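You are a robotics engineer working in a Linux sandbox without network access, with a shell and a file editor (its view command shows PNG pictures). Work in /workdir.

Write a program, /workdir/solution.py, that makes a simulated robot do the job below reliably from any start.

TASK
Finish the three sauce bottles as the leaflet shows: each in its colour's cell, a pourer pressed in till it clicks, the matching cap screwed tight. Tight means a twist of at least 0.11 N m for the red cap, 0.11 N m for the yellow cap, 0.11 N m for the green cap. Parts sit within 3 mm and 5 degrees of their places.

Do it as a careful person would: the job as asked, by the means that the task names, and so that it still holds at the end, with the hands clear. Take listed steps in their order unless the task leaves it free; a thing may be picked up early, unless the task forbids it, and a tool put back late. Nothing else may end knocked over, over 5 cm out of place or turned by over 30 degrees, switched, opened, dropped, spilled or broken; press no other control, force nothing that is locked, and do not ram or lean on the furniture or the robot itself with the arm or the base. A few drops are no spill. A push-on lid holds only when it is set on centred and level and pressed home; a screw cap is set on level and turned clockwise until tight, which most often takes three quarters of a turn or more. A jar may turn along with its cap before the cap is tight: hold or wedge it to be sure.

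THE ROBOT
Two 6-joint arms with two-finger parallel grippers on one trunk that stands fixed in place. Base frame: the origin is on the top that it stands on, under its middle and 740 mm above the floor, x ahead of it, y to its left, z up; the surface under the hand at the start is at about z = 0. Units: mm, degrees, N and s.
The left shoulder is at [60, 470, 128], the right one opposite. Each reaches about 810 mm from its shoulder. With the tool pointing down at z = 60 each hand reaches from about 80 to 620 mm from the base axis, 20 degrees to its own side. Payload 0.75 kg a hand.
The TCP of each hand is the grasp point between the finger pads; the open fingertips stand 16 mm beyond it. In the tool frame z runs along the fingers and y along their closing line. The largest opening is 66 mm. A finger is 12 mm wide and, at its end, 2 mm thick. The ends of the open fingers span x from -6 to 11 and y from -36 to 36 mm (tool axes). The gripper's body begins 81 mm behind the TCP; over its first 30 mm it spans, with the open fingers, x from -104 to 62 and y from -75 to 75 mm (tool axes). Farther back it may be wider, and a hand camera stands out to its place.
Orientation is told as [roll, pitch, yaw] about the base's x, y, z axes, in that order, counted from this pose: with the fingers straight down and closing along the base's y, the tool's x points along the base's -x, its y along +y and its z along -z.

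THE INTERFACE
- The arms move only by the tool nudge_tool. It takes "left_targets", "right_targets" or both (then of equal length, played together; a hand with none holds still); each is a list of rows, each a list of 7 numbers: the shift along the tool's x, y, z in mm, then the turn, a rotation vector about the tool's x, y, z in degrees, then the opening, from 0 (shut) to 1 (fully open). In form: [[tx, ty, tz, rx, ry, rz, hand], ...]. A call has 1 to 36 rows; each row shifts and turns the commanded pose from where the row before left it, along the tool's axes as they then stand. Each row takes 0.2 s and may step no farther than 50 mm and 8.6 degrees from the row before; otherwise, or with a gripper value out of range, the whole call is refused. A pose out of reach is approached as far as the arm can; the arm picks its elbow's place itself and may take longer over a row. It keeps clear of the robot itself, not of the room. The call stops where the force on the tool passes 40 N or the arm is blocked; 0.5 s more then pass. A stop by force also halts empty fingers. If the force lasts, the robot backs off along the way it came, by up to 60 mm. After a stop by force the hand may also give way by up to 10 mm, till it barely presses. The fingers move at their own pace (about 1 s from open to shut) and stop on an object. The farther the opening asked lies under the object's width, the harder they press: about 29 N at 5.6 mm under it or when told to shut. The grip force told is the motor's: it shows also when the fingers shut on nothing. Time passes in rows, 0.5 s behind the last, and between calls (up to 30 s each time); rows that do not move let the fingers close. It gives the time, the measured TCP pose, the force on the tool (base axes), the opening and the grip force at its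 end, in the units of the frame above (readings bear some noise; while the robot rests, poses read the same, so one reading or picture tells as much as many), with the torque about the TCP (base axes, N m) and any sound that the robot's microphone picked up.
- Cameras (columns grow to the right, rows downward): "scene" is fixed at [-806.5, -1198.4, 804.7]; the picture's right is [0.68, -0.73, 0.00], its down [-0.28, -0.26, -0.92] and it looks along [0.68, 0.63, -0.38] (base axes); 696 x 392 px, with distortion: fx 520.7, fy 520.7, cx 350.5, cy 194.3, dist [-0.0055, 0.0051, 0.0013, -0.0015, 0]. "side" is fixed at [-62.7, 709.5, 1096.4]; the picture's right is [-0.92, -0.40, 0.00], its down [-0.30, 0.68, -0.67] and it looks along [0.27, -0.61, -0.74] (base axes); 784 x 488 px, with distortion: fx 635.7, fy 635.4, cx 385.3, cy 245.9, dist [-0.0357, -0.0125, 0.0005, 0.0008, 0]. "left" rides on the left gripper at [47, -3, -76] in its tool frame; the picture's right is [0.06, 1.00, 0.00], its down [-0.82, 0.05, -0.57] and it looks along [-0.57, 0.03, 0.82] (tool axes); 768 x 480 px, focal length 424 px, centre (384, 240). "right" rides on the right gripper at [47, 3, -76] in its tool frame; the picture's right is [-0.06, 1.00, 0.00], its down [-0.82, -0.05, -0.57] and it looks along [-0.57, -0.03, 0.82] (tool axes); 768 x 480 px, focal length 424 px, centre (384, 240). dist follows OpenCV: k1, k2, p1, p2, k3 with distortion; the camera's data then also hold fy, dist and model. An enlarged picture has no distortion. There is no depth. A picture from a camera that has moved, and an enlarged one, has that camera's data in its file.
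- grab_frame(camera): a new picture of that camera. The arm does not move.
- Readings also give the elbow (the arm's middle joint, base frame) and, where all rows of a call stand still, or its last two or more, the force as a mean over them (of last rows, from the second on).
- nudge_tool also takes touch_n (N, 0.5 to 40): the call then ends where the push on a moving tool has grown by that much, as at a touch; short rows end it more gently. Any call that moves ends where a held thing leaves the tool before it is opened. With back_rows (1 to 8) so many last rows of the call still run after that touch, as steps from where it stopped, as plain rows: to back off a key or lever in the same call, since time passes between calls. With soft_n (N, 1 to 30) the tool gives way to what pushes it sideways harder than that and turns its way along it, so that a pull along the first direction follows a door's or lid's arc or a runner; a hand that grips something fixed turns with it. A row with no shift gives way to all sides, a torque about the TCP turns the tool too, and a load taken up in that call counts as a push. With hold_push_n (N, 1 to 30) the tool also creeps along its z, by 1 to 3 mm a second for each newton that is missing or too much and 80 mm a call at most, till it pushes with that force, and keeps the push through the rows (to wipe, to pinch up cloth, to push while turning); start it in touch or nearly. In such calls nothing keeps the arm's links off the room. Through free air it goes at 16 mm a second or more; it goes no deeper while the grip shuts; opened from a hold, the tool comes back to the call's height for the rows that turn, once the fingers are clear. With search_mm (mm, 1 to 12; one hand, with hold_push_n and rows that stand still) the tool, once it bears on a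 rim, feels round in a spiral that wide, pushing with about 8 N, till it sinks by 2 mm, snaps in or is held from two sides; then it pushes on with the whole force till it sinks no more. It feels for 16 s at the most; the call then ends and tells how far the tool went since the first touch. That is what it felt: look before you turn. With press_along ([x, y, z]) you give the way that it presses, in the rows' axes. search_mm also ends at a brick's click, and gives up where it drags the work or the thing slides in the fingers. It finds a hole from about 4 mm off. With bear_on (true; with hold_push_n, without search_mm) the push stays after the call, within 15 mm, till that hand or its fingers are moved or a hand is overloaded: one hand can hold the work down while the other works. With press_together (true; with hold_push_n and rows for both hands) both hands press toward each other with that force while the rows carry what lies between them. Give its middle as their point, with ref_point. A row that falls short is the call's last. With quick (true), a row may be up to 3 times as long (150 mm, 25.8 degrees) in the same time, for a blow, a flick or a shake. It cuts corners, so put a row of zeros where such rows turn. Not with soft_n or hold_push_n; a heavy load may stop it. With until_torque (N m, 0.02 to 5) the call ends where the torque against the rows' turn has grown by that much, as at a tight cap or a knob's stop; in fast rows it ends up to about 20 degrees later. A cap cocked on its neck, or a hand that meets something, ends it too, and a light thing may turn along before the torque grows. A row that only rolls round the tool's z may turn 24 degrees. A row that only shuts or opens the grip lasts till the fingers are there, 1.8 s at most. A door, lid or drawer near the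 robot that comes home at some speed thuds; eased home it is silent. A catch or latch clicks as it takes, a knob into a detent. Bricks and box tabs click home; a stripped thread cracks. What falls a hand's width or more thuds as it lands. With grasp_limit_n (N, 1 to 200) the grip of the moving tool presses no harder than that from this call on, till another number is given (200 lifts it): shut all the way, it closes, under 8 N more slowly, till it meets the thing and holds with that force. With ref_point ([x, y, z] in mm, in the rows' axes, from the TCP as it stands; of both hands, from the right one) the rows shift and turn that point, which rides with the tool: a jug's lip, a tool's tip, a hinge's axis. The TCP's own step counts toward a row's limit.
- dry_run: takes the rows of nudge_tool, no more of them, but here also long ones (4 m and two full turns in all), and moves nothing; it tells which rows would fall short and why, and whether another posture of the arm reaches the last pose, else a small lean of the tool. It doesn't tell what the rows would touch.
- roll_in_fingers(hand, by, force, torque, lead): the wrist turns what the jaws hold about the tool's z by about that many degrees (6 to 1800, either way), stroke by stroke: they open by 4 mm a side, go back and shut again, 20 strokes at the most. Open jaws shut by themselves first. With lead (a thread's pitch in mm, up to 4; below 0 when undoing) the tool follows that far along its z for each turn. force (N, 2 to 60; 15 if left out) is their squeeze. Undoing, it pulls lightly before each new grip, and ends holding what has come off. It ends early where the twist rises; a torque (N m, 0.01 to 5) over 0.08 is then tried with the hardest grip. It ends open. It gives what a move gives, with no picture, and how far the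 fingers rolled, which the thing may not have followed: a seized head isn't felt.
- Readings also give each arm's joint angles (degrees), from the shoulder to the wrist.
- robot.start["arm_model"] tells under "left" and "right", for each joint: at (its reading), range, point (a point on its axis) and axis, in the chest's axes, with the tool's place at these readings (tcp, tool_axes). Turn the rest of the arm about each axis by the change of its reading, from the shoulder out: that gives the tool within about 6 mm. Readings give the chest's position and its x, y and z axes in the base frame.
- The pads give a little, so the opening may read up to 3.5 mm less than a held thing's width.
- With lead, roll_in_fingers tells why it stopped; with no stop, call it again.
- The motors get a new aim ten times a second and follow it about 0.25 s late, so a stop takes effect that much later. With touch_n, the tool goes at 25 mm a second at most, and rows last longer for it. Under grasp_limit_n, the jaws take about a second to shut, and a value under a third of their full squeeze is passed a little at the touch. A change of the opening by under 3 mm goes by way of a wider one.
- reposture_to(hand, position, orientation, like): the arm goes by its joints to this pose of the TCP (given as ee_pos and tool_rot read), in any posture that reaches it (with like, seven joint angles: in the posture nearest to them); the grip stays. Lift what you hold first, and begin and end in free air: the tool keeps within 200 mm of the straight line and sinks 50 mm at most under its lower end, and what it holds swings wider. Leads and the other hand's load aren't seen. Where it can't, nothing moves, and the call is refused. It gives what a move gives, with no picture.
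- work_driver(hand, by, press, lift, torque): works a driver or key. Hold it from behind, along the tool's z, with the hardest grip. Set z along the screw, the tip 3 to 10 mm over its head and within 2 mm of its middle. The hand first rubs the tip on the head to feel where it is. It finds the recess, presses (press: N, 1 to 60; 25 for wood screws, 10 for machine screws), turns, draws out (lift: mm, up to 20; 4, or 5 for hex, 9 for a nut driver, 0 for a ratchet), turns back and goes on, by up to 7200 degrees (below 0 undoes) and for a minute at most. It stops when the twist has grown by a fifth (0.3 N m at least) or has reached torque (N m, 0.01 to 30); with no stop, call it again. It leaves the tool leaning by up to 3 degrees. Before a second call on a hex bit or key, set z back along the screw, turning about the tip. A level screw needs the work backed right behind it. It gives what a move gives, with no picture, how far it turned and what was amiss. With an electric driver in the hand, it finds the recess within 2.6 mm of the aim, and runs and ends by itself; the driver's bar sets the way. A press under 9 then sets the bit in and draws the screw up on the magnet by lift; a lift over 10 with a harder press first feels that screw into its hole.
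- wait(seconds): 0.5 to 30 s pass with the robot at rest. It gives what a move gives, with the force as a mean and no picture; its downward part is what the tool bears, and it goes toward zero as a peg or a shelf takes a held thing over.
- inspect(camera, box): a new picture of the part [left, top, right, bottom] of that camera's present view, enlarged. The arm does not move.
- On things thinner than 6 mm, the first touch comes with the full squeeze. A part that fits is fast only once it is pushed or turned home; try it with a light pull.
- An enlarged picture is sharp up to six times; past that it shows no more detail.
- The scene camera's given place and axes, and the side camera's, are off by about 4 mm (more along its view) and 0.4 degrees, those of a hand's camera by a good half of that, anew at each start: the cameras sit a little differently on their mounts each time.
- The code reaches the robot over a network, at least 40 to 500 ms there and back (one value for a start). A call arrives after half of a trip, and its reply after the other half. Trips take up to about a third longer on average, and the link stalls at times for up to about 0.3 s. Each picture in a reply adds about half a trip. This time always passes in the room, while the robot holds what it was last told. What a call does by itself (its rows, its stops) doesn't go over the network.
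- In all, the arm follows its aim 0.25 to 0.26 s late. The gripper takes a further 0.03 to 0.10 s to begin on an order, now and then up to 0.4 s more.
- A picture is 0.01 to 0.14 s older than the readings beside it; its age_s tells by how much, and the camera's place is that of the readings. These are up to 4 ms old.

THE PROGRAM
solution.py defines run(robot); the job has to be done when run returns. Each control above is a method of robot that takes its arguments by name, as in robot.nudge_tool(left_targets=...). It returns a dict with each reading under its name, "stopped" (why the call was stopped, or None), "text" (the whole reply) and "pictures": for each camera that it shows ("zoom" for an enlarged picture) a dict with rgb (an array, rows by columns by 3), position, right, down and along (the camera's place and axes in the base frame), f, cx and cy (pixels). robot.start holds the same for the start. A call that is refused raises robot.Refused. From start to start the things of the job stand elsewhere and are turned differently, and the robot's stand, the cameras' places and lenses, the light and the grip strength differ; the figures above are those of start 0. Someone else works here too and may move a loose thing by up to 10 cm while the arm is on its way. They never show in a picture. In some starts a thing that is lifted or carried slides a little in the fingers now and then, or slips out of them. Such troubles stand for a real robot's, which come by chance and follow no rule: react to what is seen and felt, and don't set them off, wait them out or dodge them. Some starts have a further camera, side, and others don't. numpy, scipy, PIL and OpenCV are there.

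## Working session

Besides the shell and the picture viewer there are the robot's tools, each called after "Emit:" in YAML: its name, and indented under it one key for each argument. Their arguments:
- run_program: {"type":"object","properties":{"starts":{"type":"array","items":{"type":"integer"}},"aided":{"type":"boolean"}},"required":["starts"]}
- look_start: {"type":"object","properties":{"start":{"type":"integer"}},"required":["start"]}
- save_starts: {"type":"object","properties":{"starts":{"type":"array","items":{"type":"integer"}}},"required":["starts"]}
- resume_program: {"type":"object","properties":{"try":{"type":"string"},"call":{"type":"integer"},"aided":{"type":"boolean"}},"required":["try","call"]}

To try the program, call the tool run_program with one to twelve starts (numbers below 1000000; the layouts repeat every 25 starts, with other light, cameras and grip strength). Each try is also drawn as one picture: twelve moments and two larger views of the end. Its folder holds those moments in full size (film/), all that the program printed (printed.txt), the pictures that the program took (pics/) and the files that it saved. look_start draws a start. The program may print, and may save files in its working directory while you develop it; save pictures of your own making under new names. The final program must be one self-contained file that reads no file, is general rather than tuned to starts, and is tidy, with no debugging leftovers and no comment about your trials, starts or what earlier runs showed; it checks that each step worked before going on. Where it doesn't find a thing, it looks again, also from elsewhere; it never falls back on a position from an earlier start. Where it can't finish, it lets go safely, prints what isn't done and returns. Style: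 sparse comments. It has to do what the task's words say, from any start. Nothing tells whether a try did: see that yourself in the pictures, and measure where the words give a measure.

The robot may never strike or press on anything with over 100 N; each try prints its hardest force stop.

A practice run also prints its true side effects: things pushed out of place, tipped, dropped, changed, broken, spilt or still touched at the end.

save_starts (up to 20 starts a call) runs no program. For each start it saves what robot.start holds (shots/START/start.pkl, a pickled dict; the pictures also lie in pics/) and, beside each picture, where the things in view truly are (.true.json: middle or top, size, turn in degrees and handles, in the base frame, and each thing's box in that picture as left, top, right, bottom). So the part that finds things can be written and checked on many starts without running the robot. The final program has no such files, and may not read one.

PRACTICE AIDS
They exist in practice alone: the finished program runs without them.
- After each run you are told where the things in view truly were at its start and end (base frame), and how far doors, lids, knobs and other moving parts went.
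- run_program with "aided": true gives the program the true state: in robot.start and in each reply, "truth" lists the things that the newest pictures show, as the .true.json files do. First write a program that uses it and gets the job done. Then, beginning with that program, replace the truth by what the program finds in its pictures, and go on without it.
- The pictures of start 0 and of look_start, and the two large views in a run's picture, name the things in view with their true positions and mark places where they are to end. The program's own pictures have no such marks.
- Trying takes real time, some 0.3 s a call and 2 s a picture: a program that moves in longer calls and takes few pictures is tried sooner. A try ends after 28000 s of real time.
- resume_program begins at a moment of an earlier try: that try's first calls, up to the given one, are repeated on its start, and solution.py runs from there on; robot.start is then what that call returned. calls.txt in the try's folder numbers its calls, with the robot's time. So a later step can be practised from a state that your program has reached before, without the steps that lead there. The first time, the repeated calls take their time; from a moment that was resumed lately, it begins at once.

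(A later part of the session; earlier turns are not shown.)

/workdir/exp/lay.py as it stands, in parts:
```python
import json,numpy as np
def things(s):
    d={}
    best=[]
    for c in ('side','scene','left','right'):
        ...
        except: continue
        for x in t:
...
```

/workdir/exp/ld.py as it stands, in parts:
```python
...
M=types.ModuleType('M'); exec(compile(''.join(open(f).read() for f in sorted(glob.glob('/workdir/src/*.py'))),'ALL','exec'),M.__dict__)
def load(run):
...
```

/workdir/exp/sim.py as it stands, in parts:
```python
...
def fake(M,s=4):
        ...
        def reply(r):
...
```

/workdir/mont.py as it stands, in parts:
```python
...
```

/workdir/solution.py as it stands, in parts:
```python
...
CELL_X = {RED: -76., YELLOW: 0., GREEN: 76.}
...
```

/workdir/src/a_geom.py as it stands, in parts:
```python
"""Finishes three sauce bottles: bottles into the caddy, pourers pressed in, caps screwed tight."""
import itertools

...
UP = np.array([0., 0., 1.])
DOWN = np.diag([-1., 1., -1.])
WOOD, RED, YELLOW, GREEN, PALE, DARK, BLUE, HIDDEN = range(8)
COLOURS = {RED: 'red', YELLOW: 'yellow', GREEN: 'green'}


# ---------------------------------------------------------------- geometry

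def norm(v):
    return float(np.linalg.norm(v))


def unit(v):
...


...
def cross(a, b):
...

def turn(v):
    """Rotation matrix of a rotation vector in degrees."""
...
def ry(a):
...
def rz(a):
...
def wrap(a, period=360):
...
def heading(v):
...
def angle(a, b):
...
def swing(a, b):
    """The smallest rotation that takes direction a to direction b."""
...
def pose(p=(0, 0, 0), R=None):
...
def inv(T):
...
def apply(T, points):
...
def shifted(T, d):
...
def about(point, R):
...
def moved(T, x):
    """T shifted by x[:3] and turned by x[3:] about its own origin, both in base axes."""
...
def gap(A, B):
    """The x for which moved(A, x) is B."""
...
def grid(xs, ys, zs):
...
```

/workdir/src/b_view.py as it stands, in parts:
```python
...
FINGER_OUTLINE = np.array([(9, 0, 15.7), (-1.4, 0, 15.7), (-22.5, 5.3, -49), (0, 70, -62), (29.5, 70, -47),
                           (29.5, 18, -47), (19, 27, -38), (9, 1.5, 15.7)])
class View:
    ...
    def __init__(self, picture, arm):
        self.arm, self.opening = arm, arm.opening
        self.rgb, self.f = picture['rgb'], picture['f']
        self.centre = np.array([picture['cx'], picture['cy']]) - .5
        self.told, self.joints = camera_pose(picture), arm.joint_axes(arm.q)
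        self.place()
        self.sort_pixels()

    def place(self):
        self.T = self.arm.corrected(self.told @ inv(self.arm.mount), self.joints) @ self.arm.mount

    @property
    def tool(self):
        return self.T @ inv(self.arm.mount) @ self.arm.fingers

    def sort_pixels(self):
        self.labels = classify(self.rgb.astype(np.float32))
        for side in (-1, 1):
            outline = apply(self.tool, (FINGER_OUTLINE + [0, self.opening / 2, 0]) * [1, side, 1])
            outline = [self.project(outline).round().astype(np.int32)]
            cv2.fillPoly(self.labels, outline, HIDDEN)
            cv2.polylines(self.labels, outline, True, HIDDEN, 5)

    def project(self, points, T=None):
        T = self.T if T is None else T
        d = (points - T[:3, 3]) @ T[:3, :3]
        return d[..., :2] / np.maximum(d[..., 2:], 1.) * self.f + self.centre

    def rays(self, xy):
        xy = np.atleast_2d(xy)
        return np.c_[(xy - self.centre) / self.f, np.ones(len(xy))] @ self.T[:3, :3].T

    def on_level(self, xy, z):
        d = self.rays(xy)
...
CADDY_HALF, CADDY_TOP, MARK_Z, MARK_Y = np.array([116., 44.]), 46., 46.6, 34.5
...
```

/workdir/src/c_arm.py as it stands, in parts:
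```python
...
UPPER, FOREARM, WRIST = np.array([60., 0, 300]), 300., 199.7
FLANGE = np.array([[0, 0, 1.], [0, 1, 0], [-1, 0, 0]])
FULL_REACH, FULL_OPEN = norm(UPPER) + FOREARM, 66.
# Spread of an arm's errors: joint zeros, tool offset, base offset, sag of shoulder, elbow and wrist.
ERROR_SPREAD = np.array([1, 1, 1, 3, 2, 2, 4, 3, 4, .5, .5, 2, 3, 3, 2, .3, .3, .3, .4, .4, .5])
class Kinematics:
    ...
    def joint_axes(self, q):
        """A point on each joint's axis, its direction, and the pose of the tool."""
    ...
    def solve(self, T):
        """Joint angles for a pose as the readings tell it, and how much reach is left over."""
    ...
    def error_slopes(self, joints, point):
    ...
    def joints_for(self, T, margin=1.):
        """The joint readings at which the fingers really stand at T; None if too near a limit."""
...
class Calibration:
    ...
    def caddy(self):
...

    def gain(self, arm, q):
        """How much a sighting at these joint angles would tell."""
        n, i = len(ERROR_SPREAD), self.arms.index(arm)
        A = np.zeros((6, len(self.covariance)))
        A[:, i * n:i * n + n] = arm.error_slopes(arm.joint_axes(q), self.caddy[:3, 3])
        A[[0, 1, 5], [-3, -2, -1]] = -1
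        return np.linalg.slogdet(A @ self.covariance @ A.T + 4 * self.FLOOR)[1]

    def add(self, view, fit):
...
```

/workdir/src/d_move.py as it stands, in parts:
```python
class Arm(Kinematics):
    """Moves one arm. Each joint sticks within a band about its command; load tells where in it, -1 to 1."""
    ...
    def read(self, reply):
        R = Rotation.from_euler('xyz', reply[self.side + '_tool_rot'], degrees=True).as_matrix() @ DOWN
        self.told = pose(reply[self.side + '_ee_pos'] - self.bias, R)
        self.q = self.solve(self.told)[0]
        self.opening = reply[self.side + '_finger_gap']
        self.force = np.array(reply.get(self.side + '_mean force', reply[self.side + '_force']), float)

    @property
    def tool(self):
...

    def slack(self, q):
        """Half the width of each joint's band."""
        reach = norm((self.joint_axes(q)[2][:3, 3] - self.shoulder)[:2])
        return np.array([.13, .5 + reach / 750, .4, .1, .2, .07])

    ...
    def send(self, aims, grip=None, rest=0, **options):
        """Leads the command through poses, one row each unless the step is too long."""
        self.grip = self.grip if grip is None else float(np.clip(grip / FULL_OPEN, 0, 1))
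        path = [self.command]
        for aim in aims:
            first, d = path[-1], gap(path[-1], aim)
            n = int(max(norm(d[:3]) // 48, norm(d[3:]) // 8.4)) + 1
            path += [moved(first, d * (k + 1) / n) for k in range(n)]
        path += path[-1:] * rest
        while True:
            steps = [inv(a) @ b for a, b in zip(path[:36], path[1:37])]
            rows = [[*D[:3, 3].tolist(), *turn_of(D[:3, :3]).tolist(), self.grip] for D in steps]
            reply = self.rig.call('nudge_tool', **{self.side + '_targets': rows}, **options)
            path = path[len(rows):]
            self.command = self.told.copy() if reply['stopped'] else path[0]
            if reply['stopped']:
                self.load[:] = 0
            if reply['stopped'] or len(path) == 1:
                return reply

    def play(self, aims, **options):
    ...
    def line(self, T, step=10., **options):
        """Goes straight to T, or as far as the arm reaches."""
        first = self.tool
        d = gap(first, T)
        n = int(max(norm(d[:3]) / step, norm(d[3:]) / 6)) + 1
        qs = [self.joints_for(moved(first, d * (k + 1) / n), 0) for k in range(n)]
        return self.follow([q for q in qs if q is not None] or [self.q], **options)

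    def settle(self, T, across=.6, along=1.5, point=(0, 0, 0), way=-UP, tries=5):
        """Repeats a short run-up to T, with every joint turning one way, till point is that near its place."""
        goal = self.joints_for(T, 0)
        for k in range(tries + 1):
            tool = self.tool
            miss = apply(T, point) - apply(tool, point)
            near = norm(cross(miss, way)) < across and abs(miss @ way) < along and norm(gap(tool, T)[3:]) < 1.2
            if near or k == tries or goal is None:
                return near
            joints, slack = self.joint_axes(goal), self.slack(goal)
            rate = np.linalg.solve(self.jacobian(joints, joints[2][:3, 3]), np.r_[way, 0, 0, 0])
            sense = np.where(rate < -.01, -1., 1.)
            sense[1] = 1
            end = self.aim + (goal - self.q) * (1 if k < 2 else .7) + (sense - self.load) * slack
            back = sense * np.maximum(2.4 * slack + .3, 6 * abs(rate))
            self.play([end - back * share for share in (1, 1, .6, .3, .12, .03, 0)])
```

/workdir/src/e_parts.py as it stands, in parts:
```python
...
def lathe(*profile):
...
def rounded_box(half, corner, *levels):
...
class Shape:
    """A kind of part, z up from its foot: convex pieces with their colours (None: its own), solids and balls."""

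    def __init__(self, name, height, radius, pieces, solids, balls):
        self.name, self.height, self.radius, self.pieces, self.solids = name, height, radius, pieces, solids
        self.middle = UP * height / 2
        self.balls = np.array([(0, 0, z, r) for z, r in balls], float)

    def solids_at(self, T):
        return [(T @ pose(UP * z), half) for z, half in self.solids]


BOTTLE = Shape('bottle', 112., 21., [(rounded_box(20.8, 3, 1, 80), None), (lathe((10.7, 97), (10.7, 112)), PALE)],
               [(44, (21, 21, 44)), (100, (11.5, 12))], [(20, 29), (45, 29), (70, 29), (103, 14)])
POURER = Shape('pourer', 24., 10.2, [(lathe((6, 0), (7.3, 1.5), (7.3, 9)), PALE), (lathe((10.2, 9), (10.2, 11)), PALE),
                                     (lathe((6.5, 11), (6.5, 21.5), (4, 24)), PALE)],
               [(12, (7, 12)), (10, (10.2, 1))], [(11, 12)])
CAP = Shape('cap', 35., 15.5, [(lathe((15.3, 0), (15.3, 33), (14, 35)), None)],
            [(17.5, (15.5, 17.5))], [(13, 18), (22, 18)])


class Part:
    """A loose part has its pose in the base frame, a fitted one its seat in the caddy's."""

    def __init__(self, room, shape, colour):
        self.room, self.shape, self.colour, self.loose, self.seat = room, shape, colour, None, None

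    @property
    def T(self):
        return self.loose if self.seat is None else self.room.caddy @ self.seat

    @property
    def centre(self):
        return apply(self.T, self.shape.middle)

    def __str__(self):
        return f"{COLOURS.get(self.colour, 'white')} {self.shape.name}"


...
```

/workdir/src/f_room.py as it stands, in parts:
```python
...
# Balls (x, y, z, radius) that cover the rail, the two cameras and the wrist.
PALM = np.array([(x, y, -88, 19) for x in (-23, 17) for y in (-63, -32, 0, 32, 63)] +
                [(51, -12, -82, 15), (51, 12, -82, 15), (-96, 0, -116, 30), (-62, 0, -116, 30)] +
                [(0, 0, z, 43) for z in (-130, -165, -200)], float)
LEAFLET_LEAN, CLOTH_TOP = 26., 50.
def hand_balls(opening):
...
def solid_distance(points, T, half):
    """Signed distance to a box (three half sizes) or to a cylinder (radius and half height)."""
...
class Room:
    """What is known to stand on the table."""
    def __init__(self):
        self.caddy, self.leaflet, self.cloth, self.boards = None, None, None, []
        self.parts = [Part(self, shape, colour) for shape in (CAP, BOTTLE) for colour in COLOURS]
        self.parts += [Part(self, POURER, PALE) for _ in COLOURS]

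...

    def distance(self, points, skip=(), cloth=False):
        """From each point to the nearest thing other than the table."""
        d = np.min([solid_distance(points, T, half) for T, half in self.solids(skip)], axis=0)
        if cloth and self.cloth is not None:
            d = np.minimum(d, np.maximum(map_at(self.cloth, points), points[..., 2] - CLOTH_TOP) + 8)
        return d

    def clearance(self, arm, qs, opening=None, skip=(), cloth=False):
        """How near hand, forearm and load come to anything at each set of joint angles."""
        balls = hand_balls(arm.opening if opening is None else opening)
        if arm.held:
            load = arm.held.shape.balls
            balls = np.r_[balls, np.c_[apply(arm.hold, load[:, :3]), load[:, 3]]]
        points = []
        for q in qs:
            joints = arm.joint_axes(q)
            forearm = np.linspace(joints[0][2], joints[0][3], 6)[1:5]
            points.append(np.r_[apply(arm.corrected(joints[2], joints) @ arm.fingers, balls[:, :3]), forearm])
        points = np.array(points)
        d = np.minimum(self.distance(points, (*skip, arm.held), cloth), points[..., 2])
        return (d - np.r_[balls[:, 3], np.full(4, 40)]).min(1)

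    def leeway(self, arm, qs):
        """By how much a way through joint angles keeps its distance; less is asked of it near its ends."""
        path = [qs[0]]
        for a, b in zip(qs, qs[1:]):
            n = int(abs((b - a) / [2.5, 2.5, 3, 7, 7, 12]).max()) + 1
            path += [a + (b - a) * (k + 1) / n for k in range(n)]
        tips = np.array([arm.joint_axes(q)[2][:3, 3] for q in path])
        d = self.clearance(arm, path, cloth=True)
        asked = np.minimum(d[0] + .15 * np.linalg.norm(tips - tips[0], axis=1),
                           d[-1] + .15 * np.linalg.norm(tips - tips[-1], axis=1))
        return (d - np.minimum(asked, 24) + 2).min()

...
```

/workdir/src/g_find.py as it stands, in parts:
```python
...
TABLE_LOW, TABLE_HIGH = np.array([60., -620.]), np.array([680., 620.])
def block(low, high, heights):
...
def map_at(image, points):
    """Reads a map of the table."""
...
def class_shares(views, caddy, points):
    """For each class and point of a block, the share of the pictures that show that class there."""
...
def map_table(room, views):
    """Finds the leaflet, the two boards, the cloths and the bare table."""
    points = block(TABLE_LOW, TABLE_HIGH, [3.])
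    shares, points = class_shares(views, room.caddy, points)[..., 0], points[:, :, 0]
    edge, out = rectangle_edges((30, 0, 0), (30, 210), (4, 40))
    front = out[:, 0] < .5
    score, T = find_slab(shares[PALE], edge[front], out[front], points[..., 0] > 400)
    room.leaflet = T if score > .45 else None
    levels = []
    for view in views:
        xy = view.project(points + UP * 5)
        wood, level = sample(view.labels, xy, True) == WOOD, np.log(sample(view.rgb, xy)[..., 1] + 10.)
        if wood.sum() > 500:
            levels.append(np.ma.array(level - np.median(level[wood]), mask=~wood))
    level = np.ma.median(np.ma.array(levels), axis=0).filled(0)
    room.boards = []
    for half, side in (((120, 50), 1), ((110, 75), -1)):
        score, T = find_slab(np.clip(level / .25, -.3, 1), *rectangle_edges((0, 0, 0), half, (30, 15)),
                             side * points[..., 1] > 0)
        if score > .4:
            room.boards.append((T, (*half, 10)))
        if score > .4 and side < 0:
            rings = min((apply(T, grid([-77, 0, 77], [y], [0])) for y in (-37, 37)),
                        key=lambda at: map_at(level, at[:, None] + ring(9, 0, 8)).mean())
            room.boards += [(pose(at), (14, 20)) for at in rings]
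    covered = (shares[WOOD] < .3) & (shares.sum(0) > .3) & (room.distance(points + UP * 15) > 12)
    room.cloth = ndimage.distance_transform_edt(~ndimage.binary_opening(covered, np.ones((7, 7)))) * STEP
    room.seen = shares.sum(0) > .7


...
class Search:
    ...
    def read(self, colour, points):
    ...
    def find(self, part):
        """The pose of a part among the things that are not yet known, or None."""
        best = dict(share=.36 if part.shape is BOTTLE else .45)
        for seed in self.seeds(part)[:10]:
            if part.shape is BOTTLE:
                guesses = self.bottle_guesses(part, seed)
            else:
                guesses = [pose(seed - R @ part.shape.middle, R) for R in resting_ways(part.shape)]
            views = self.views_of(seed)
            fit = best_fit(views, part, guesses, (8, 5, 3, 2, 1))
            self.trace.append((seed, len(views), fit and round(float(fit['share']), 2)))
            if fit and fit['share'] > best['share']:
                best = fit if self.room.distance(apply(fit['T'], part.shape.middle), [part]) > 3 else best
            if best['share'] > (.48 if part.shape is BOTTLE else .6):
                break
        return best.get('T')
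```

View /workdir/v/a.png

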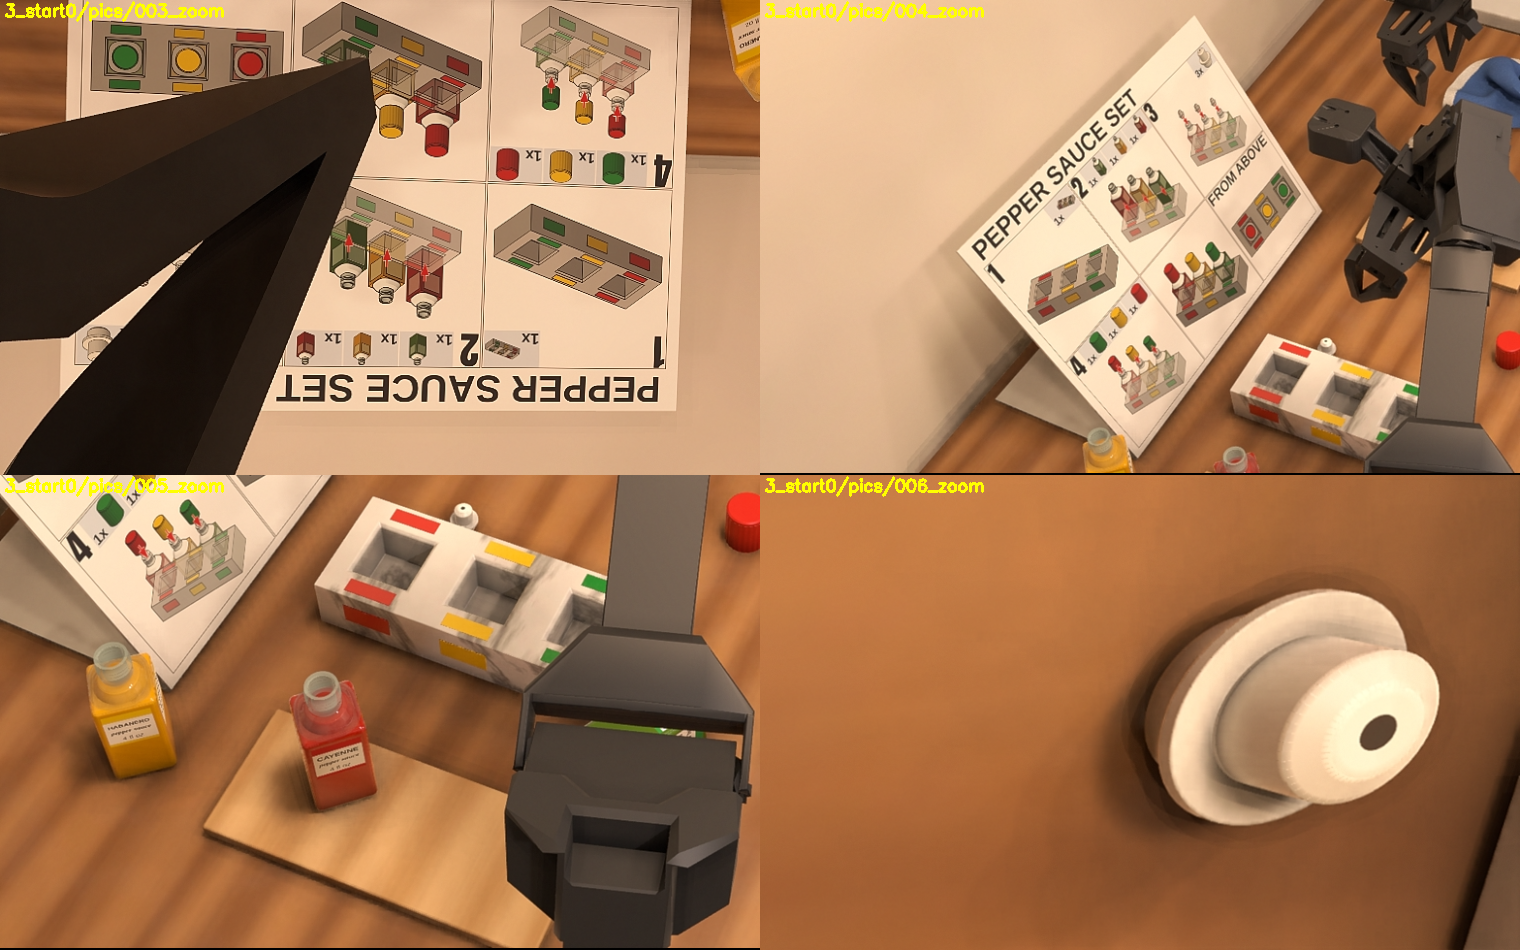

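```bash
cd /workdir && python3 - <<'E'
import re
def sub(f,a,b,n=1):
    s=open(f).read(); assert s.count(a)>=1,(f,a); open(f,'w').write(s.replace(a,b) if n==0 else s.replace(a,b,n))
# geometry
sub('src/a_geom.py','''COLOURS = {RED: 'red', YELLOW: 'yellow', GREEN: 'green'}
''','''COLOURS = {RED: 'red', YELLOW: 'yellow', GREEN: 'green'}


class Trouble(Exception):
    """A step did not go as it should."""
''')
# view
sub('src/b_view.py','''        self.place()
        self.sort_pixels()
''','''        self.place()
        self.sort_pixels()
        self.over_caddy = None
''')
sub('src/b_view.py','''            outline = apply(self.tool, (FINGER_OUTLINE + [0, self.opening / 2, 0]) * [1, side, 1])
            outline = [self.project(outline).round().astype(np.int32)]
            cv2.fillPoly(self.labels, outline, HIDDEN)
            cv2.polylines(self.labels, outline, True, HIDDEN, 5)
''','''            self.hide(self.project(apply(self.tool, (FINGER_OUTLINE + [0, self.opening / 2, 0]) * [1, side, 1])))

    def hide(self, polygon):
        polygon = [polygon.round().astype(np.int32)]
        cv2.fillPoly(self.labels, polygon, HIDDEN)
        cv2.polylines(self.labels, polygon, True, HIDDEN, 5)
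''')
# calibration
sub('src/c_arm.py','''    def gain(self, arm, q):
        """How much a sighting at these joint angles would tell."""
        n, i = len(ERROR_SPREAD), self.arms.index(arm)
        A = np.zeros((6, len(self.covariance)))
        A[:, i * n:i * n + n] = arm.error_slopes(arm.joint_axes(q), self.caddy[:3, 3])
        A[[0, 1, 5], [-3, -2, -1]] = -1
        return np.linalg.slogdet(A @ self.covariance @ A.T + 4 * self.FLOOR)[1]
''','''    def doubt(self, arm, joints):
        """The covariance of where an arm's camera will see the caddy."""
        n, i = len(ERROR_SPREAD), self.arms.index(arm)
        A = np.zeros((6, len(self.covariance)))
        A[:, i * n:i * n + n] = arm.error_slopes(joints, self.caddy[:3, 3] + UP * CADDY_TOP)
        A[[0, 1, 5], [-3, -2, -1]] = -1
        return A @ self.covariance @ A.T

    def gain(self, arm, q):
        """How much a sighting at these joint angles would tell."""
        return np.linalg.slogdet(self.doubt(arm, arm.joint_axes(q)) + 4 * self.FLOOR)[1]

    def weigh(self, view, fit):
        """How surprising a sighting is, and the camera's likeliest pose in the caddy's frame."""
        top, axes = pose(UP * CADDY_TOP), np.kron(np.eye(2), self.caddy[:3, :3])
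        expected = inv(self.caddy) @ view.T
        r = gap(top, expected @ inv(fit['camera']) @ top)
        doubt = axes.T @ self.doubt(view.arm, view.joints) @ axes + 16 * self.FLOOR
        pull = np.linalg.solve(np.eye(6) + fit['info'] @ doubt, fit['info'] @ r)
        return r @ pull, top @ inv(moved(top, doubt @ pull)) @ expected
''')
# arm
sub('src/d_move.py','''        self.force = np.array(reply.get(self.side + '_mean force', reply[self.side + '_force']), float)
''','''        self.force = np.array(reply.get(self.side + '_mean force', reply[self.side + '_force']), float)
        self.twist = -float(R[:, 2] @ reply[self.side + '_ft_torque'])
''')
sub('src/d_move.py','''    def slack(self, q):''','''    @property
    def tip(self):
        """In the tool's frame, the foot of what it holds, or else the fingers' ends."""
        return self.hold[:3, 3] if self.held else UP * TIP

    def eased(self, T, most=10.):
        """T, leaning about the tip towards the shoulder as far as it takes to be within reach."""
        axis = unit(cross(UP, self.shoulder - T[:3, 3]))
        for lean in np.arange(0, most + .1, .5):
            leaning = about(apply(T, self.tip), turn(axis * lean)) @ T
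            if self.joints_for(leaning) is not None:
                return leaning
        return T

    def slack(self, q):''')
sub('src/d_move.py','''            if reply['stopped'] or len(path) == 1:
                return reply
''','''            if self.held and not self.grip and self.opening < self.held.shape.width - 5:
                raise Trouble('it is no longer in the fingers')
            if reply['stopped'] or len(path) == 1:
                return reply

    def relax(self):
        """Takes the command back to where the arm is, so that it stops pressing."""
        self.send([self.told], rest=1)
        self.load[:] = 0

    def roll(self, by, step, lead=0., **options):
        """Turns the wrist, advancing by lead for each full turn."""
        turns = np.linspace(0, by, int(abs(by) / step) + 2)[1:]
        return self.send([self.command @ pose(UP * lead * a / 360, rz(a)) for a in turns], **options)
''')
sub('src/d_move.py','''        qs = [self.joints_for(moved(first, d * (k + 1) / n), 0) for k in range(n)]''','''        qs = [self.joints_for(self.eased(moved(first, d * (k + 1) / n)), 0) for k in range(n)]''')
sub('src/d_move.py','''    def settle(self, T, across=.6, along=1.5, point=(0, 0, 0), way=-UP, tries=5):
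        """Repeats a short run-up to T, with every joint turning one way, till point is that near its place."""
        goal = self.joints_for(T, 0)
        for k in range(tries + 1):
            tool = self.tool
            miss = apply(T, point) - apply(tool, point)''','''    def settle(self, T, across, along=1.5, way=-UP, tries=5):
        """Repeats a short run-up to T, with every joint turning one way, till the tip is that near its place."""
        T = self.eased(T)
        goal = self.joints_for(T, 0)
        for k in range(tries + 1):
            tool = self.tool
            miss = apply(T, self.tip) - apply(tool, self.tip)''')
sub('src/c_arm.py','FULL_REACH, FULL_OPEN = norm(UPPER) + FOREARM, 66.','FULL_REACH, FULL_OPEN, TIP = norm(UPPER) + FOREARM, 66., 15.7')
# room
sub('src/f_room.py','''PALM = np.array([(x, y, -88, 19) for x in (-23, 17) for y in (-63, -32, 0, 32, 63)] +
                [(51, -12, -82, 15), (51, 12, -82, 15), (-96, 0, -116, 30), (-62, 0, -116, 30)] +
                [(0, 0, z, 43) for z in (-130, -165, -200)], float)''','''PALM = np.array([(x, y, -88, 22) for x in (-23, 17) for y in (-63, -32, 0, 32, 63)] +
                [(51, -12, -82, 18), (51, 12, -82, 18), (-96, 0, -116, 33), (-62, 0, -116, 33)] +
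                [(0, 0, z, 46) for z in (-130, -165, -200)], float)''')
sub('src/f_room.py','''    def distance(self, points, skip=(), cloth=False):
        """From each point to the nearest thing other than the table."""
        d = np.min([solid_distance(points, T, half) for T, half in self.solids(skip)], axis=0)
        if cloth and self.cloth is not None:''','''    def distance(self, points, skip=(), cloth=False):
        """From each point to the nearest thing other than the table; a cloth counts as 8 mm away at the least."""
        d = np.min([solid_distance(points, T, half) for T, half in self.solids(skip)], axis=0)
        if cloth and self.cloth is not None:''')
sub('src/f_room.py','''    def clearance(self, arm, qs, opening=None, skip=(), cloth=False):
        """How near hand, forearm and load come to anything at each set of joint angles."""
        balls = hand_balls(arm.opening if opening is None else opening)
        if arm.held:''','''    def clearance(self, arm, qs, opening=None, skip=()):
        """How near hand, forearm and load come to anything at each set of joint angles.

        With an opening given the hand is at work: then its load, and the table under its fingers, don't count.
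        """
        balls = hand_balls(opening or arm.opening)
        if arm.held and not opening:''')
sub('src/f_room.py','''        points = np.array(points)
        d = np.minimum(self.distance(points, (*skip, arm.held), cloth), points[..., 2])
        return (d - np.r_[balls[:, 3], np.full(4, 40)]).min(1)
''','''        points, radii = np.array(points), np.r_[balls[:, 3], np.full(4, 40)]
        height = np.where(bool(opening) & (radii == 0), np.inf, points[..., 2])
        return (np.minimum(self.distance(points, (*skip, arm.held), True), height) - radii).min(1)
''')
sub('src/f_room.py','d = self.clearance(arm, path, cloth=True)','d = self.clearance(arm, path)')
sub('src/f_room.py','self.caddy, self.leaflet, self.cloth, self.boards = None, None, None, []','self.caddy, self.leaflet, self.cloth, self.seen, self.boards = None, None, None, None, []')
# find
sub('src/g_find.py','"""Finds the leaflet, the two boards, the cloths and the bare table."""','"""Finds the leaflet and the two boards."""')
sub('src/g_find.py','''    covered = (shares[WOOD] < .3)''','''

def map_cloths(room, views):
    """Finds what else covers the table."""
    points = block(TABLE_LOW, TABLE_HIGH, [3.])
    shares, points = class_shares(views, room.caddy, points)[..., 0], points[:, :, 0]
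    covered = (shares[WOOD] < .3)''')
sub('src/g_find.py',"            self.trace.append((seed, len(views), fit and round(float(fit['share']), 2)))\n",'')
# parts
sub('src/e_parts.py','''    """A kind of part, z up from its foot: convex pieces with their colours (None: its own), solids and balls."""

    def __init__(self, name, height, radius, pieces, solids, balls):
        self.name, self.height, self.radius, self.pieces, self.solids = name, height, radius, pieces, solids
        self.middle = UP * height / 2
        self.balls = np.array([(0, 0, z, r) for z, r in balls], float)
''','''    """A kind of part, z up from its foot.

    pieces: convex, with their colours (None: the part's own); solids, balls: its bulk at rest and in the hand;
    width, opening: of the fingers on it and before; grips: how far they pass its axis, and how low they reach;
    slant: how far from its axis the hand may come when fitting it; rests: tilts at which it can be let go;
    level: the height of its foot when fitted; entry: how far above that it is still free.
    """

    def __init__(self, name, height, radius, pieces, solids, balls, width, opening, grips, slant, rests, level, entry):
        self.name, self.height, self.radius, self.pieces, self.solids = name, height, radius, pieces, solids
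        self.width, self.opening, self.grips, self.slant = width, opening, grips, slant
        self.rests, self.level, self.entry = rests, level, entry
        self.middle, self.points = UP * height / 2, np.concatenate([points for points, _ in pieces])
        self.balls = np.array([(0, 0, z, r) for z, r in balls], float)
''')
s=open('src/e_parts.py').read(); a=s.index("BOTTLE = Shape("); b=s.index("class Part:")
s=s[:a]+'''BOTTLE = Shape('bottle', 112., 21., [(rounded_box(20.8, 3, 1, 80), None), (lathe((10.7, 97), (10.7, 112)), PALE)],
               solids=[(44, (21, 21, 44)), (100, (11.5, 12))], balls=[(20, 29), (45, 29), (70, 29), (103, 14)],
               width=42, opening=60, grips=[(14, 53)], slant=25, rests=(0, 90), level=12.3, entry=38)
POURER = Shape('pourer', 24., 10.2, [(lathe((6, 0), (7.3, 1.5), (7.3, 9)), PALE), (lathe((10.2, 9), (10.2, 11)), PALE),
                                     (lathe((6.5, 11), (6.5, 21.5), (4, 24)), PALE)],
               solids=[(12, (7, 12)), (10, (10.2, 1))], balls=[(11, 12)],
               width=13, opening=27, grips=[(6, 11.8), (3.5, 11.8)], slant=25, rests=(0, 6, 12, 69), level=115.3,
               entry=12)
CAP = Shape('cap', 35., 15.5, [(lathe((15.3, 0), (15.3, 33), (14, 35)), None)],
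            solids=[(17.5, (15.5, 17.5))], balls=[(13, 18), (22, 18)],
            width=31, opening=47, grips=[(12, 7), (8, 13)], slant=5, rests=(0, 7, 14, 90), level=108.8, entry=33)


'''+s[b:]
open('src/e_parts.py','w').write(s)
E
cat > src/h_plan.py <<'E'
# ---------------------------------------------------------------- planning

PAD = np.array([(np.interp(z, [-20, 0, 16], edge), 0, z) for z in TIP - np.arange(45.)
                for edge in ([-15, -7, -1.5], [17, 12, 9])])
DIAGONAL, STEP_COST = 57., 100.
Hold = collections.namedtuple('Hold', 'T slant width opening cost')


def holds(shape):
    """The ways in which a part can sit in the fingers."""
    for slant in np.arange(-112.5, 113, 7.5):
        R = ry(slant) @ DOWN
        for rank, (depth, low) in enumerate(shape.grips):
            pinch = np.array([0 if shape is CAP and not slant else 3.5, 0, TIP - depth])
            pad = (PAD - pinch) @ R
            T = pose(pinch - R[:, 2] * (low - pad[abs(pad[:, 0]) < shape.radius - 1, 2].min()), R)
            yield Hold(T, abs(slant), shape.width, shape.opening, 6 * rank)
            if shape is BOTTLE:
                yield Hold(T @ pose(R=rz(45)), abs(slant), DIAGONAL, FULL_OPEN, 40)


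def standoff(shape, hold):
    """How far the hand must draw back for its fingers to be clear of a part."""
    points = apply(hold, shape.points)
    return min(TIP - points[:, 2].min() + 12, 75)


def aligned(tool, hold, T, shape):
    """The tool's pose, turned as little as may be, that brings the part it holds to T."""
    R = (tool @ hold)[:3, :3]
    R = swing(R[:, 2], T[:3, 2]) @ R
    if shape is BOTTLE:
        R = turn(-T[:3, 2] * wrap(heading(T[:3, :3].T @ R[:, 0]), 90)) @ R
    return pose(T[:3, 3], R) @ inv(hold)


def cheapest(costs, judge, limit=np.inf):
    """The least sum of a first cost and what judge(index, room left) adds to it, and its index."""
    best = None
    for k in np.argsort(costs, axis=None):
        k = np.unravel_index(k, costs.shape)
        if costs[k] >= limit:
            break
        total = costs[k] + judge(k, limit - costs[k])
        if total < limit:
            limit, best = total, k
    return (np.inf, None) if best is None else (limit, best)


def first_costs(arm, tools, opening):
    """What the tilt of many tool poses costs; those that are plainly out of reach or in the table are barred."""
    tilt = np.degrees(np.arccos(np.clip(-tools[..., 2, 2], -1, 1)))
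    ends = (tools[..., 2, 3] + tools[..., 2, :3] @ [3.7, 0, TIP] - 5.3 * abs(tools[..., 2, 0])
            - (opening / 2 + 2) * abs(tools[..., 2, 1]))
    reach = np.linalg.norm(tools[..., :3, 3] - tools[..., :3, 2] * WRIST - arm.shoulder, axis=-1)
    return np.where((tilt < 62) & (ends > .5) & (reach < FULL_REACH + 25), tilt ** 2 / 100, np.inf)


def spins(step):
    return np.array([pose(R=rz(a)) for a in range(0, 360, step)])


class Plan:
    """Chooses how to take a part and where to bring it: to its place, or to a spot from which it can get there."""

    def __init__(self, room, arms, part, place, beneath):
        self.room, self.arms, self.part, self.place, self.beneath = room, arms, part, place, beneath
        self.shape, self.holds = part.shape, list(holds(part.shape))
        self.spins = spins(90 if self.shape is BOTTLE else 15)
        self.direct = np.array([[self.to_place(arm, hold)[0] for hold in self.holds] for arm in arms])
        self.prospects = {}

    def strain(self, arm, poses, opening, skip=()):
        """What speaks against passing through poses; the hand may lean at all but the first."""
        q = arm.joints_for(poses[0])
        qs = [q] + [arm.joints_for(arm.eased(T)) for T in poses[1:] if q is not None]
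        if any(q is None for q in qs):
            return np.inf
        free = self.room.clearance(arm, qs, opening, (self.part, *skip)).min()
        if free < 2.5:
            return np.inf
        posture = [0, 0, .25, .04, .3, .02] @ np.maximum([0, 0, 45 - q[2], abs(q[3]), 35 - q[4], abs(q[5])], 0)
        return max(16 - free, 0) ** 2 / 6 + posture

    def to_place(self, arm, hold):
        """The cost of fitting the part from this hold, and the tool's pose when it is home."""
        if hold.slant > self.shape.slant or hold.width != self.shape.width:
            return np.inf, None
        tools = self.place @ self.spins @ inv(hold.T)

        def judge(k, _):
            home = arm.eased(tools[k], 3) if self.shape is CAP else tools[k]
            entry = shifted(home, UP * self.shape.entry)
            poses = [home, entry, shifted(entry, UP * 15), home @ pose(-UP * standoff(self.shape, hold.T))]
            cost = self.strain(arm, poses if self.shape is CAP else poses[1::-1] + poses[2:], hold.opening, self.beneath)
            if self.shape is CAP and cost < np.inf:
                cost += 15 * angle(home[:3, 2], tools[k][:3, 2]) + .04 * (arm.joints_for(home)[5] + 180)
            return cost

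        cost, k = cheapest(2 * first_costs(arm, tools, hold.opening), judge)
        return cost, None if k is None else tools[k]

    def grasps(self, T, onward, judge=lambda *_: 0, limit=np.inf):
        """The best grasp of the part at T, given what each arm and hold will cost further on."""
        if self.shape is not BOTTLE:
            T = pose(T[:3, 3], rz(heading(T[:3, 2])) @ ry(angle(T[:3, 2], UP)))
        tools = T @ self.spins[:, None] @ np.array([inv(hold.T) for hold in self.holds])
        openings, own = np.array([(hold.opening, hold.cost) for hold in self.holds]).T
        costs = np.array([first_costs(arm, tools, openings) for arm in self.arms])
        costs += own + onward[:, None] + 60 * tools[..., 2, 1] ** 2

        def judge_grasp(k, room):
            arm, hold, tool = self.arms[k[0]], self.holds[k[2]], tools[k[1:]]
            poses = [tool, tool @ pose(-UP * standoff(self.shape, hold.T)), shifted(tool, UP * 25)]
            cost = self.strain(arm, poses, hold.opening)
            return cost + judge(k[0], k[2], room - cost) if cost < room else np.inf

        cost, k = cheapest(costs, judge_grasp, limit)
        return (cost, None, None, None) if k is None else (cost, self.arms[k[0]], self.holds[k[2]], tools[k[1:]])

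    def prospect(self, T):
        """Roughly what it would cost to fit the part from T."""
        slants = np.array([hold.slant for hold in self.holds])
        steps = 1 + np.isinf(self.direct).all(1)[:, None] + (slants > 53) + (slants > 83)
        return self.grasps(T, np.minimum(self.direct, STEP_COST * steps + np.minimum(slants, 53) ** 2 / 100))[0]

    @functools.cached_property
    def spots(self):
        """Bare places on the table, and what each costs for its want of room."""
        points = grid(np.arange(110, 471, 10), np.arange(-480, 481, 10), [10])
        free = np.minimum(self.free(points), 85) * map_at(self.room.seen, points)
        chosen = []
        for k in np.argsort(.02 * abs(points[:, 1]) - free):
            apart = 25 + .2 * abs(points[k, 1])
            if free[k] > self.shape.radius + 16 and all(norm(points[k] - points[j]) > apart for j in chosen):
                chosen.append(k)
        return points[chosen] * [1, 1, 0], (85 - free[chosen]) ** 2 / 150

    def free(self, points):
        return np.minimum(self.room.distance(points, [self.part]), map_at(self.room.cloth, points))

    def to_table(self, arm, hold, limit=np.inf):
        """The cost of setting the part down from this hold and going on from there, and the tool's pose for it."""
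        spots, costs = self.spots
        upright = swing(DOWN @ hold.T[:3, 2], UP) @ DOWN @ hold.T[:3, :3]
        ways = [(tilt, yaw) for tilt in {sign * rest for rest in self.shape.rests for sign in (-1, 1)}
                for yaw in range(0, 360, 30)]
        poses = []
        for tilt, yaw in ways:
            R = rz(yaw) @ ry(tilt) @ upright
            poses.append(pose(-R @ self.shape.middle * [1, 1, 0] - UP * (self.shape.points @ R[2]).min(), R))
        poses = np.array([pose(spot) for spot in spots]).reshape(-1, 1, 4, 4) @ poses
        tools = poses @ inv(hold.T)
        tilts = abs(np.array(ways)[:, 0])
        costs = costs[:, None] + .01 * np.linalg.norm(spots - self.part.centre, axis=1)[:, None]
        costs = costs + first_costs(arm, tools, hold.opening) + np.where(tilts > 45, STEP_COST, tilts ** 2 / 12)

        def judge(k, room):
            (tilt, yaw), T, tool = ways[k[1]], poses[k], tools[k]
            lying = abs(tilt) > 45
            key = (k[0], (yaw + 90 * np.sign(tilt)) % 360, hold.width) if lying else k[0]
            if self.prospects.get(key, 0) >= room:
                return np.inf
            balls = self.shape.balls
            if lying and (self.free(apply(T, balls[:, :3]) * [1, 1, 0]) - balls[:, 3]).min() < 12:
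                return np.inf
            back = tool @ pose(-UP * standoff(self.shape, hold.T))
            cost = self.strain(arm, [tool, back, shifted(tool, UP * 30)], hold.opening)
            if cost < room and key not in self.prospects:
                self.prospects[key] = self.prospect(T if lying else standing(T)) - STEP_COST * lying
            return cost + self.prospects[key] if cost < room else np.inf

        cost, k = cheapest(costs, judge, limit)
        return cost, None if k is None else tools[k]

    def choose(self, favourite=None):
        """The best arm, hold and tool pose to take the part with."""
        known = {}

        def detour(i, j, room):
            if self.direct[i, j] < STEP_COST:
                return 0
            if (i, j) not in known:
                known[i, j] = self.to_table(self.arms[i], self.holds[j], room + 30)[0]
            return known[i, j]

        shunned = np.array([[25 * (favourite not in (None, arm))] for arm in self.arms])
        _, *grasp = self.grasps(self.part.T, np.minimum(self.direct, STEP_COST) + shunned, detour)
        if grasp[0] is None:
            raise Trouble('no way to take it')
        return grasp


def standing(T):
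    """The upright pose on the table that a leaning part drops into."""
    return pose(T[:3, 3] * [1, 1, 0], swing(T[:3, 2], UP) @ T[:3, :3])


E
sed -i 's/^import itertools$/import collections\nimport functools\nimport itertools/' src/a_geom.py
python3 - <<'E'
import json
print(json.load(open('/workdir/shots/14/pics/000_scene.true.json'))['things'][:14])
E
```

```text
[{'name': 'marble caddy', 'centre': [310.0, 20.0, 23.0], 'size': [232.0, 88.0, 46.0], 'yaw': -90.0, 'tilt': 0, 'foot_top_z': [0.0, 46.0], 'box': [302, 186, 339, 239]}, {'name': 'red sauce bottle', 'centre': [345.0, 158.0, 54.0], 'size': [42.0, 42.0, 112.0], 'yaw': -90.0, 'tilt': 48, 'foot_top_z': [-2.0, 110.0], 'box': [295, 202, 322, 251]}, {'name': 'yellow sauce bottle', 'centre': [332.0, 397.0, 28.0], 'size': [42.0, 42.0, 112.0], 'yaw': -180.0, 'tilt': 90, 'foot_top_z': [-2.0, 58.0], 'box': [300, 264, 329, 313]}, {'name': 'green sauce bottle', 'centre': [421.0, 343.0, 56.0], 'size': [42.0, 42.0, 112.0], 'yaw': -109.0, 'tilt': 0, 'foot_top_z': [0.0, 112.0], 'box': [256, 239, 284, 296]}, {'name': 'white pourer', 'centre': [431.0, 40.0, 12.0], 'size': [20.0, 20.0, 24.0], 'yaw': -113.0, 'tilt': 0, 'foot_top_z': [0.0, 24.0], 'box': [269, 216, 277, 225]}, {'name': 'red cap', 'centre': [438.0, -364.0, 18.0], 'size': [31.0, 31.0, 35.0], 'yaw': 10.0, 'tilt': 0, 'foot_top_z': [0.0, 35.0], 'box': [272, 158, 282, 171]}, {'name': 'white pourer', 'centre': [194.0, 35.0, 12.0], 'size': [20.0, 20.0, 24.0], 'yaw': 3.0, 'tilt': 0, 'foot_top_z': [0.0, 24.0], 'box': [360, 211, 368, 221]}, {'name': 'yellow cap', 'centre': [438.0, -65.0, 18.0], 'size': [31.0, 31.0, 35.0], 'yaw': -24.0, 'tilt': 0, 'foot_top_z': [0.0, 35.0], 'box': [266, 194, 279, 210]}, {'name': 'white pourer', 'centre': [383.0, 35.0, 12.0], 'size': [20.0, 20.0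, 24.0], 'yaw': 57.0, 'tilt': 0, 'foot_top_z': [0.0, 24.0], 'box': [288, 214, 295, 224]}, {'name': 'green cap', 'centre': [175.0, -248.0, 18.0], 'size': [31.0, 31.0, 35.0], 'yaw': -144.0, 'tilt': 0, 'foot_top_z': [0.0, 35.0], 'box': [355, 168, 365, 182]}, {'name': 'bottle board', 'centre': [340.0, 260.0, 5.0], 'size': [100.0, 240.0, 10.0], 'yaw': -90.0, 'tilt': 0, 'foot_top_z': [0.0, 10.0], 'box': [253, 250, 366, 281]}, {'name': 'cap board', 'centre': [342.0, -215.0, 10.0], 'size': [150.0, 220.0, 20.0], 'yaw': -73.0, 'tilt': 0, 'foot_top_z': [0.0, 20.0], 'box': [266, 171, 349, 200]}, {'name': 'pepper sauce leaflet', 'centre': [591.0, 58.0, 133.0], 'size': [420.0, 193.0, 265.0], 'yaw': -92.0, 'tilt': 0, 'foot_top_z': [0.0, 265.0], 'box': [145, 108, 257, 275]}, {'name': 'red napkin', 'centre': [351.0, 559.0, 13.0], 'corners': [[214.0, 573.0, 4.0], [263.0, 480.0, 11.0], [453.0, 538.0, 13.0], [426.0, 624.0, 11.0]], 'top_z': 49.0, 'box': [243, 322, 388, 384]}]
```

```bash
cd /workdir && cat > exp/pl.py <<'E'
from ld import *
import time,sim
rng=np.random.default_rng(int(sys.argv[1]))
def build(s):
    rob=sim.fake(M,s); arms=[M.Arm(k,None,rob.start) for k in('left','right')]
    room=M.Room(); tr=things(s); k=0
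    shape=M.block(M.TABLE_LOW,M.TABLE_HIGH,[3.]).shape[:2]
    room.seen=np.ones(shape,bool); room.cloth=np.full(shape,200.)
    for t in tr:
        n=t['name']; c=np.array(t['centre'])
        if 'caddy' in n: room.caddy=M.pose(c*[1,1,0],M.rz(t['yaw']))
        elif 'board' in n: room.boards.append((M.pose(c*[1,1,0],M.rz(t['yaw'])),(t['size'][0]/2,t['size'][1]/2,10)))
        elif 'leaflet' in n: R=M.rz(t['yaw']+90); room.leaflet=M.pose(c*[1,1,0]-R[:,0]*96,R)
        elif any(w in n for w in('bottle','cap','pourer')):
            p=[p for p in room.parts if p.loose is None and p.shape.name in n and (p.colour==M.PALE or M.COLOURS[p.colour] in n)][0]
            R=M.rz(t['yaw'])
            for _ in range(50):
                if t['tilt']>10: R=M.rz(rng.uniform(0,360))@M.ry(t['tilt'])@M.rz(45*(c[2]==28 and p.shape is M.BOTTLE))
                p.loose=M.pose(c-R@p.shape.middle,R)
                if room.distance(M.apply(p.loose,p.shape.points)+[0,0,10],[p]).min()>-1: break
    return arms,room
for s in ([int(a) for a in sys.argv[2:]] or range(25)):
    arms,room=build(s); stack={c:[] for c in M.COLOURS}; out=[]; t0=time.time()
    for shape in (M.BOTTLE,M.POURER,M.CAP):
        parts=[p for p in room.parts if p.shape is shape]
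        for c,p in zip(M.COLOURS,parts):
            if p.loose is None: continue
            seat=M.pose([M.CELL_X[c],0,shape.level]); txt=''
            for step in range(5):
                plan=M.Plan(room,arms,p,room.caddy@seat,stack[c])
                try: arm,hold,G=plan.choose()
                except M.Trouble: txt+='FAIL<<<<(%s)'%plan.direct.min(1); break
                txt+='%s%d/%d'%(arm.side[0],hold.slant,M.angle(G[:3,2],-M.UP))
                cost,H=plan.to_place(arm,hold)
                if cost<100: txt+='=%d'%cost; break
                cost,H=plan.to_table(arm,hold); T=H@hold.T; tilt=M.angle(T[:3,2],M.UP)
                p.loose=T if tilt>45 else M.standing(T); txt+='>(%d,%d)t%d/%d '%(*p.centre[:2],tilt,M.angle(H[:3,2],-M.UP))
            else: txt+='LOOP<<<<'
            p.seat=seat; stack[c].append(p); out.append('%s%s:%s'%(M.COLOURS[c][0],shape.name[0].upper(),txt))
    print(s,'%.0fs'%(time.time()-t0),' | '.join(out),flush=True)
E
cd /workdir && export OMP_NUM_THREADS=1 && (python3 exp/pl.py 0 $(seq 0 12) > v/o1.txt 2>&1 & python3 exp/pl.py 0 $(seq 13 24) > v/o2.txt 2>&1; wait); cat v/o1.txt v/o2.txt
```

```text
Still running in the background as job /tmp/bash_jobs.1000/845c9b1e4a21 (pid 3445).
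```

```bash
cd /workdir && cat v/o1.txt v/o2.txt; kill -- -$(cat /tmp/bash_jobs.1000/845c9b1e4a21/pid)
```

```text
0 98s rB:l7/7=2 | yB:l0/0=1 | gB:FAIL<<<<([1.31 1.33]) | rP:r15/14=13 | yP:r112/3>(470,-450)t69/43 r22/46=13 | gP:r15/14=7 | rC:r0/0>(150,-70)t0/0 l0/0=7 | yC:r0/0=47 | gC:r0/21=4
1 345s rB:l0/0=0 | yB:l0/0=1 | gB:l0/0=1 | rP:r37/33>(419,38)t5/31 l0/0=0 | yP:l0/0=0 | gP:r22/22=13 | rC:r0/0>(180,10)t0/0 l0/0=3 | yC:r0/0>(170,0)t0/0 l0/0=3 | gC:r45/45>(141,-68)t6/37 l0/0=3
2 179s rB:l0/0=0 | yB:l7/7=6 | gB:r7/7=1 | rP:r0/0=0 | yP:r0/0=0 | gP:r0/0=0 | rC:r0/0=3 | yC:r45/45>(108,-268)t6/37 r0/0=3 | gC:r0/0=3
13 271s rB:l0/0=0 | yB:FAIL<<<<([0.27 1.17]) | gB:l7/7=1 | rP:r15/14=4 | yP:r0/0=0 | gP:r0/0=0 | rC:r60/30>(158,-91)t6/52 l0/0=3 | yC:r0/0=3 | gC:r0/0=3
14 129s rB:r22/51=11 | yB:l105/14>(320,400)t89/15 l45/44>(320,400)t0/45 l0/0=0 | gB:l7/7=4 | rP:l0/0=0 | yP:l0/0=0 | gP:l15/14=7 | rC:r0/0>(170,-70)t0/0 l0/0=3 | yC:r0/0=5 | gC:r0/0=3
15 21s rB:FAIL<<<<([ inf 0.75]) | yB:l0/0>(170,-80)t0/0 r0/0=0 | gB:r0/0=0 | rP:r0/0=0 | yP:r0/0=0 | gP:r0/0=0 | rC:r0/0=3 | yC:r0/0=3 | gC:r0/0=3
16 41s rB:l0/0=0 | yB:l0/0=1 | gB:l0/0=1 | rP:r0/0=0 | yP:r7/7=2 | gP:FAIL<<<<([ 0.02 13.57]) | rC:r0/0=3 | yC:l0/0=3 | gC:r0/0>(340,-10)t0/0 l0/0=3
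17 20s rB:r7/7=2 | yB:l15/14=26 | gB:l15/14=27 | rP:r0/0=0 | yP:r0/0=0 | gP:r7/7=1 | rC:r0/0=3 | yC:r0/0=4 | gC:r0/0=4
```

```bash
cd /workdir && export OMP_NUM_THREADS=1 && cat > exp/pf.py <<'E'
import sys; sys.argv=['x','0','99']
src=open('/workdir/exp/pl.py').read().split('for s in ([int')[0]; exec(src)
import timeit
arms,room=build(13); p=room.parts[4]; a=arms[0]
plan=M.Plan(room,arms,p,room.caddy@M.pose([0,0,12.3]),[])
T=M.pose([300,200,100],M.DOWN); q=a.joints_for(T)
for n,f in dict(ik=lambda:a.joints_for(T),fk=lambda:a.joint_axes(q),cl=lambda:room.clearance(a,[q]*3,60),sol=lambda:room.solids(),st=lambda:plan.strain(a,[T]*3,60),pr=lambda:plan.prospect(M.pose([300,200,0]))).items(): print(n,timeit.timeit(f,number=20)/20*1e3,'ms')
print(len(plan.spots[0]),len(plan.holds))
print(p.T, room.leaflet)
for h in plan.holds:
    if h.width==42:
        for sp in plan.spins:
            G=p.T@sp@M.inv(h.T)
            if abs(G[2,1])<.1 and G[2,2]<-.4:
                q=a.joints_for(G); print(h.slant,round(M.angle(G[:3,2],-M.UP)),G[:3,3],M.first_costs(a,G,60),q,q is not None and room.clearance(a,[q],60,[p]))
E
python3 exp/pf.py
```

```text
ik 0.5974154499199358 ms
fk 0.12178580000181682 ms
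cl 4.107519749959465 ms
sol 0.17721965004966478 ms
st 6.133941400003096 ms
pr 36.02256080002917 ms
46 62
[[  0.     0.87   0.5  522.21]
 [ -0.     0.5   -0.87 257.62]
 [ -1.     0.     0.    21.  ]
 [  0.     0.     0.     1.  ]] [[  1.     0.03   0.   504.06]
 [ -0.03   1.     0.   -58.65]
 [  0.     0.     1.     0.  ]
 [  0.     0.     0.     1.  ]]
112.5 23 [560.57 190.5   21.23] 5.062500000000002 [ -24.74   38.61   74.81  -17.07   49.23 -135.27] [0.24]
105.0 15 [558.69 193.79  21.74] 2.2499999999999987 [ -26.06   41.38   67.86   -9.81   58.65 -141.59] [-7.93]
97.5 8 [557.21 196.39  22.23] 0.5625000000000019 [ -27.4    45.26   59.48   -4.35   69.   -145.81] [-15.47]
90.0 0 [555.42 199.52  22.7 ] 0.0 [ -28.63   50.2    49.68   -0.     80.11 -148.38] [-21.88]
82.5 8 [553.98 202.05  23.14] 0.5625000000000019 [ -29.82   57.3    36.23    3.79   92.94 -149.59] [-28.13]
75.0 15 [552.77 204.15  23.55] 2.2499999999999987 None False
67.5 23 [552.23 205.1   23.91] 5.062500000000002 None False
60.0 30 [553.1  203.58  24.22] inf None False
52.5 38 [553.89 202.2   24.48] inf None False
45.0 45 [554.58 200.98  24.68] inf None False
37.5 52 [555.18 199.94  24.81] inf None False
30.0 60 [555.66 199.1   24.88] inf None False
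30.0 60 [557.51 195.87  18.82] inf None False
37.5 52 [557.43 196.    19.26] inf None False
45.0 45 [557.2  196.41  19.73] inf None False
52.5 38 [556.82 197.07  20.22] inf None False
60.0 30 [556.3  197.98  20.72] inf None False
67.5 23 [555.64 199.12  21.23] inf None False
75.0 15 [554.87 200.48  21.74] 2.2499999999999987 None False
82.5 8 [555.36 199.62  22.23] 0.5625000000000019 [-29.96  58.43  34.18   3.78  93.86  30.33] [-72.5]
90.0 0 [556.61 197.43  22.7 ] 0.0 [-28.76  50.82  48.5    0.    80.68  31.49] [-60.78]
97.5 8 [558.04 194.94  23.14] 0.5625000000000019 [-27.49  45.54  58.76  -4.33  69.43  34.06] [-49.34]
105.0 15 [559.52 192.34  23.55] 2.2499999999999987 [-26.16  41.54  67.19  -9.73  59.13  38.2 ] [-38.27]
112.5 23 [561.11 189.56  23.91] 5.062500000000002 [-24.81  38.56  74.34 -16.92  49.7   44.46] [-27.85]
```

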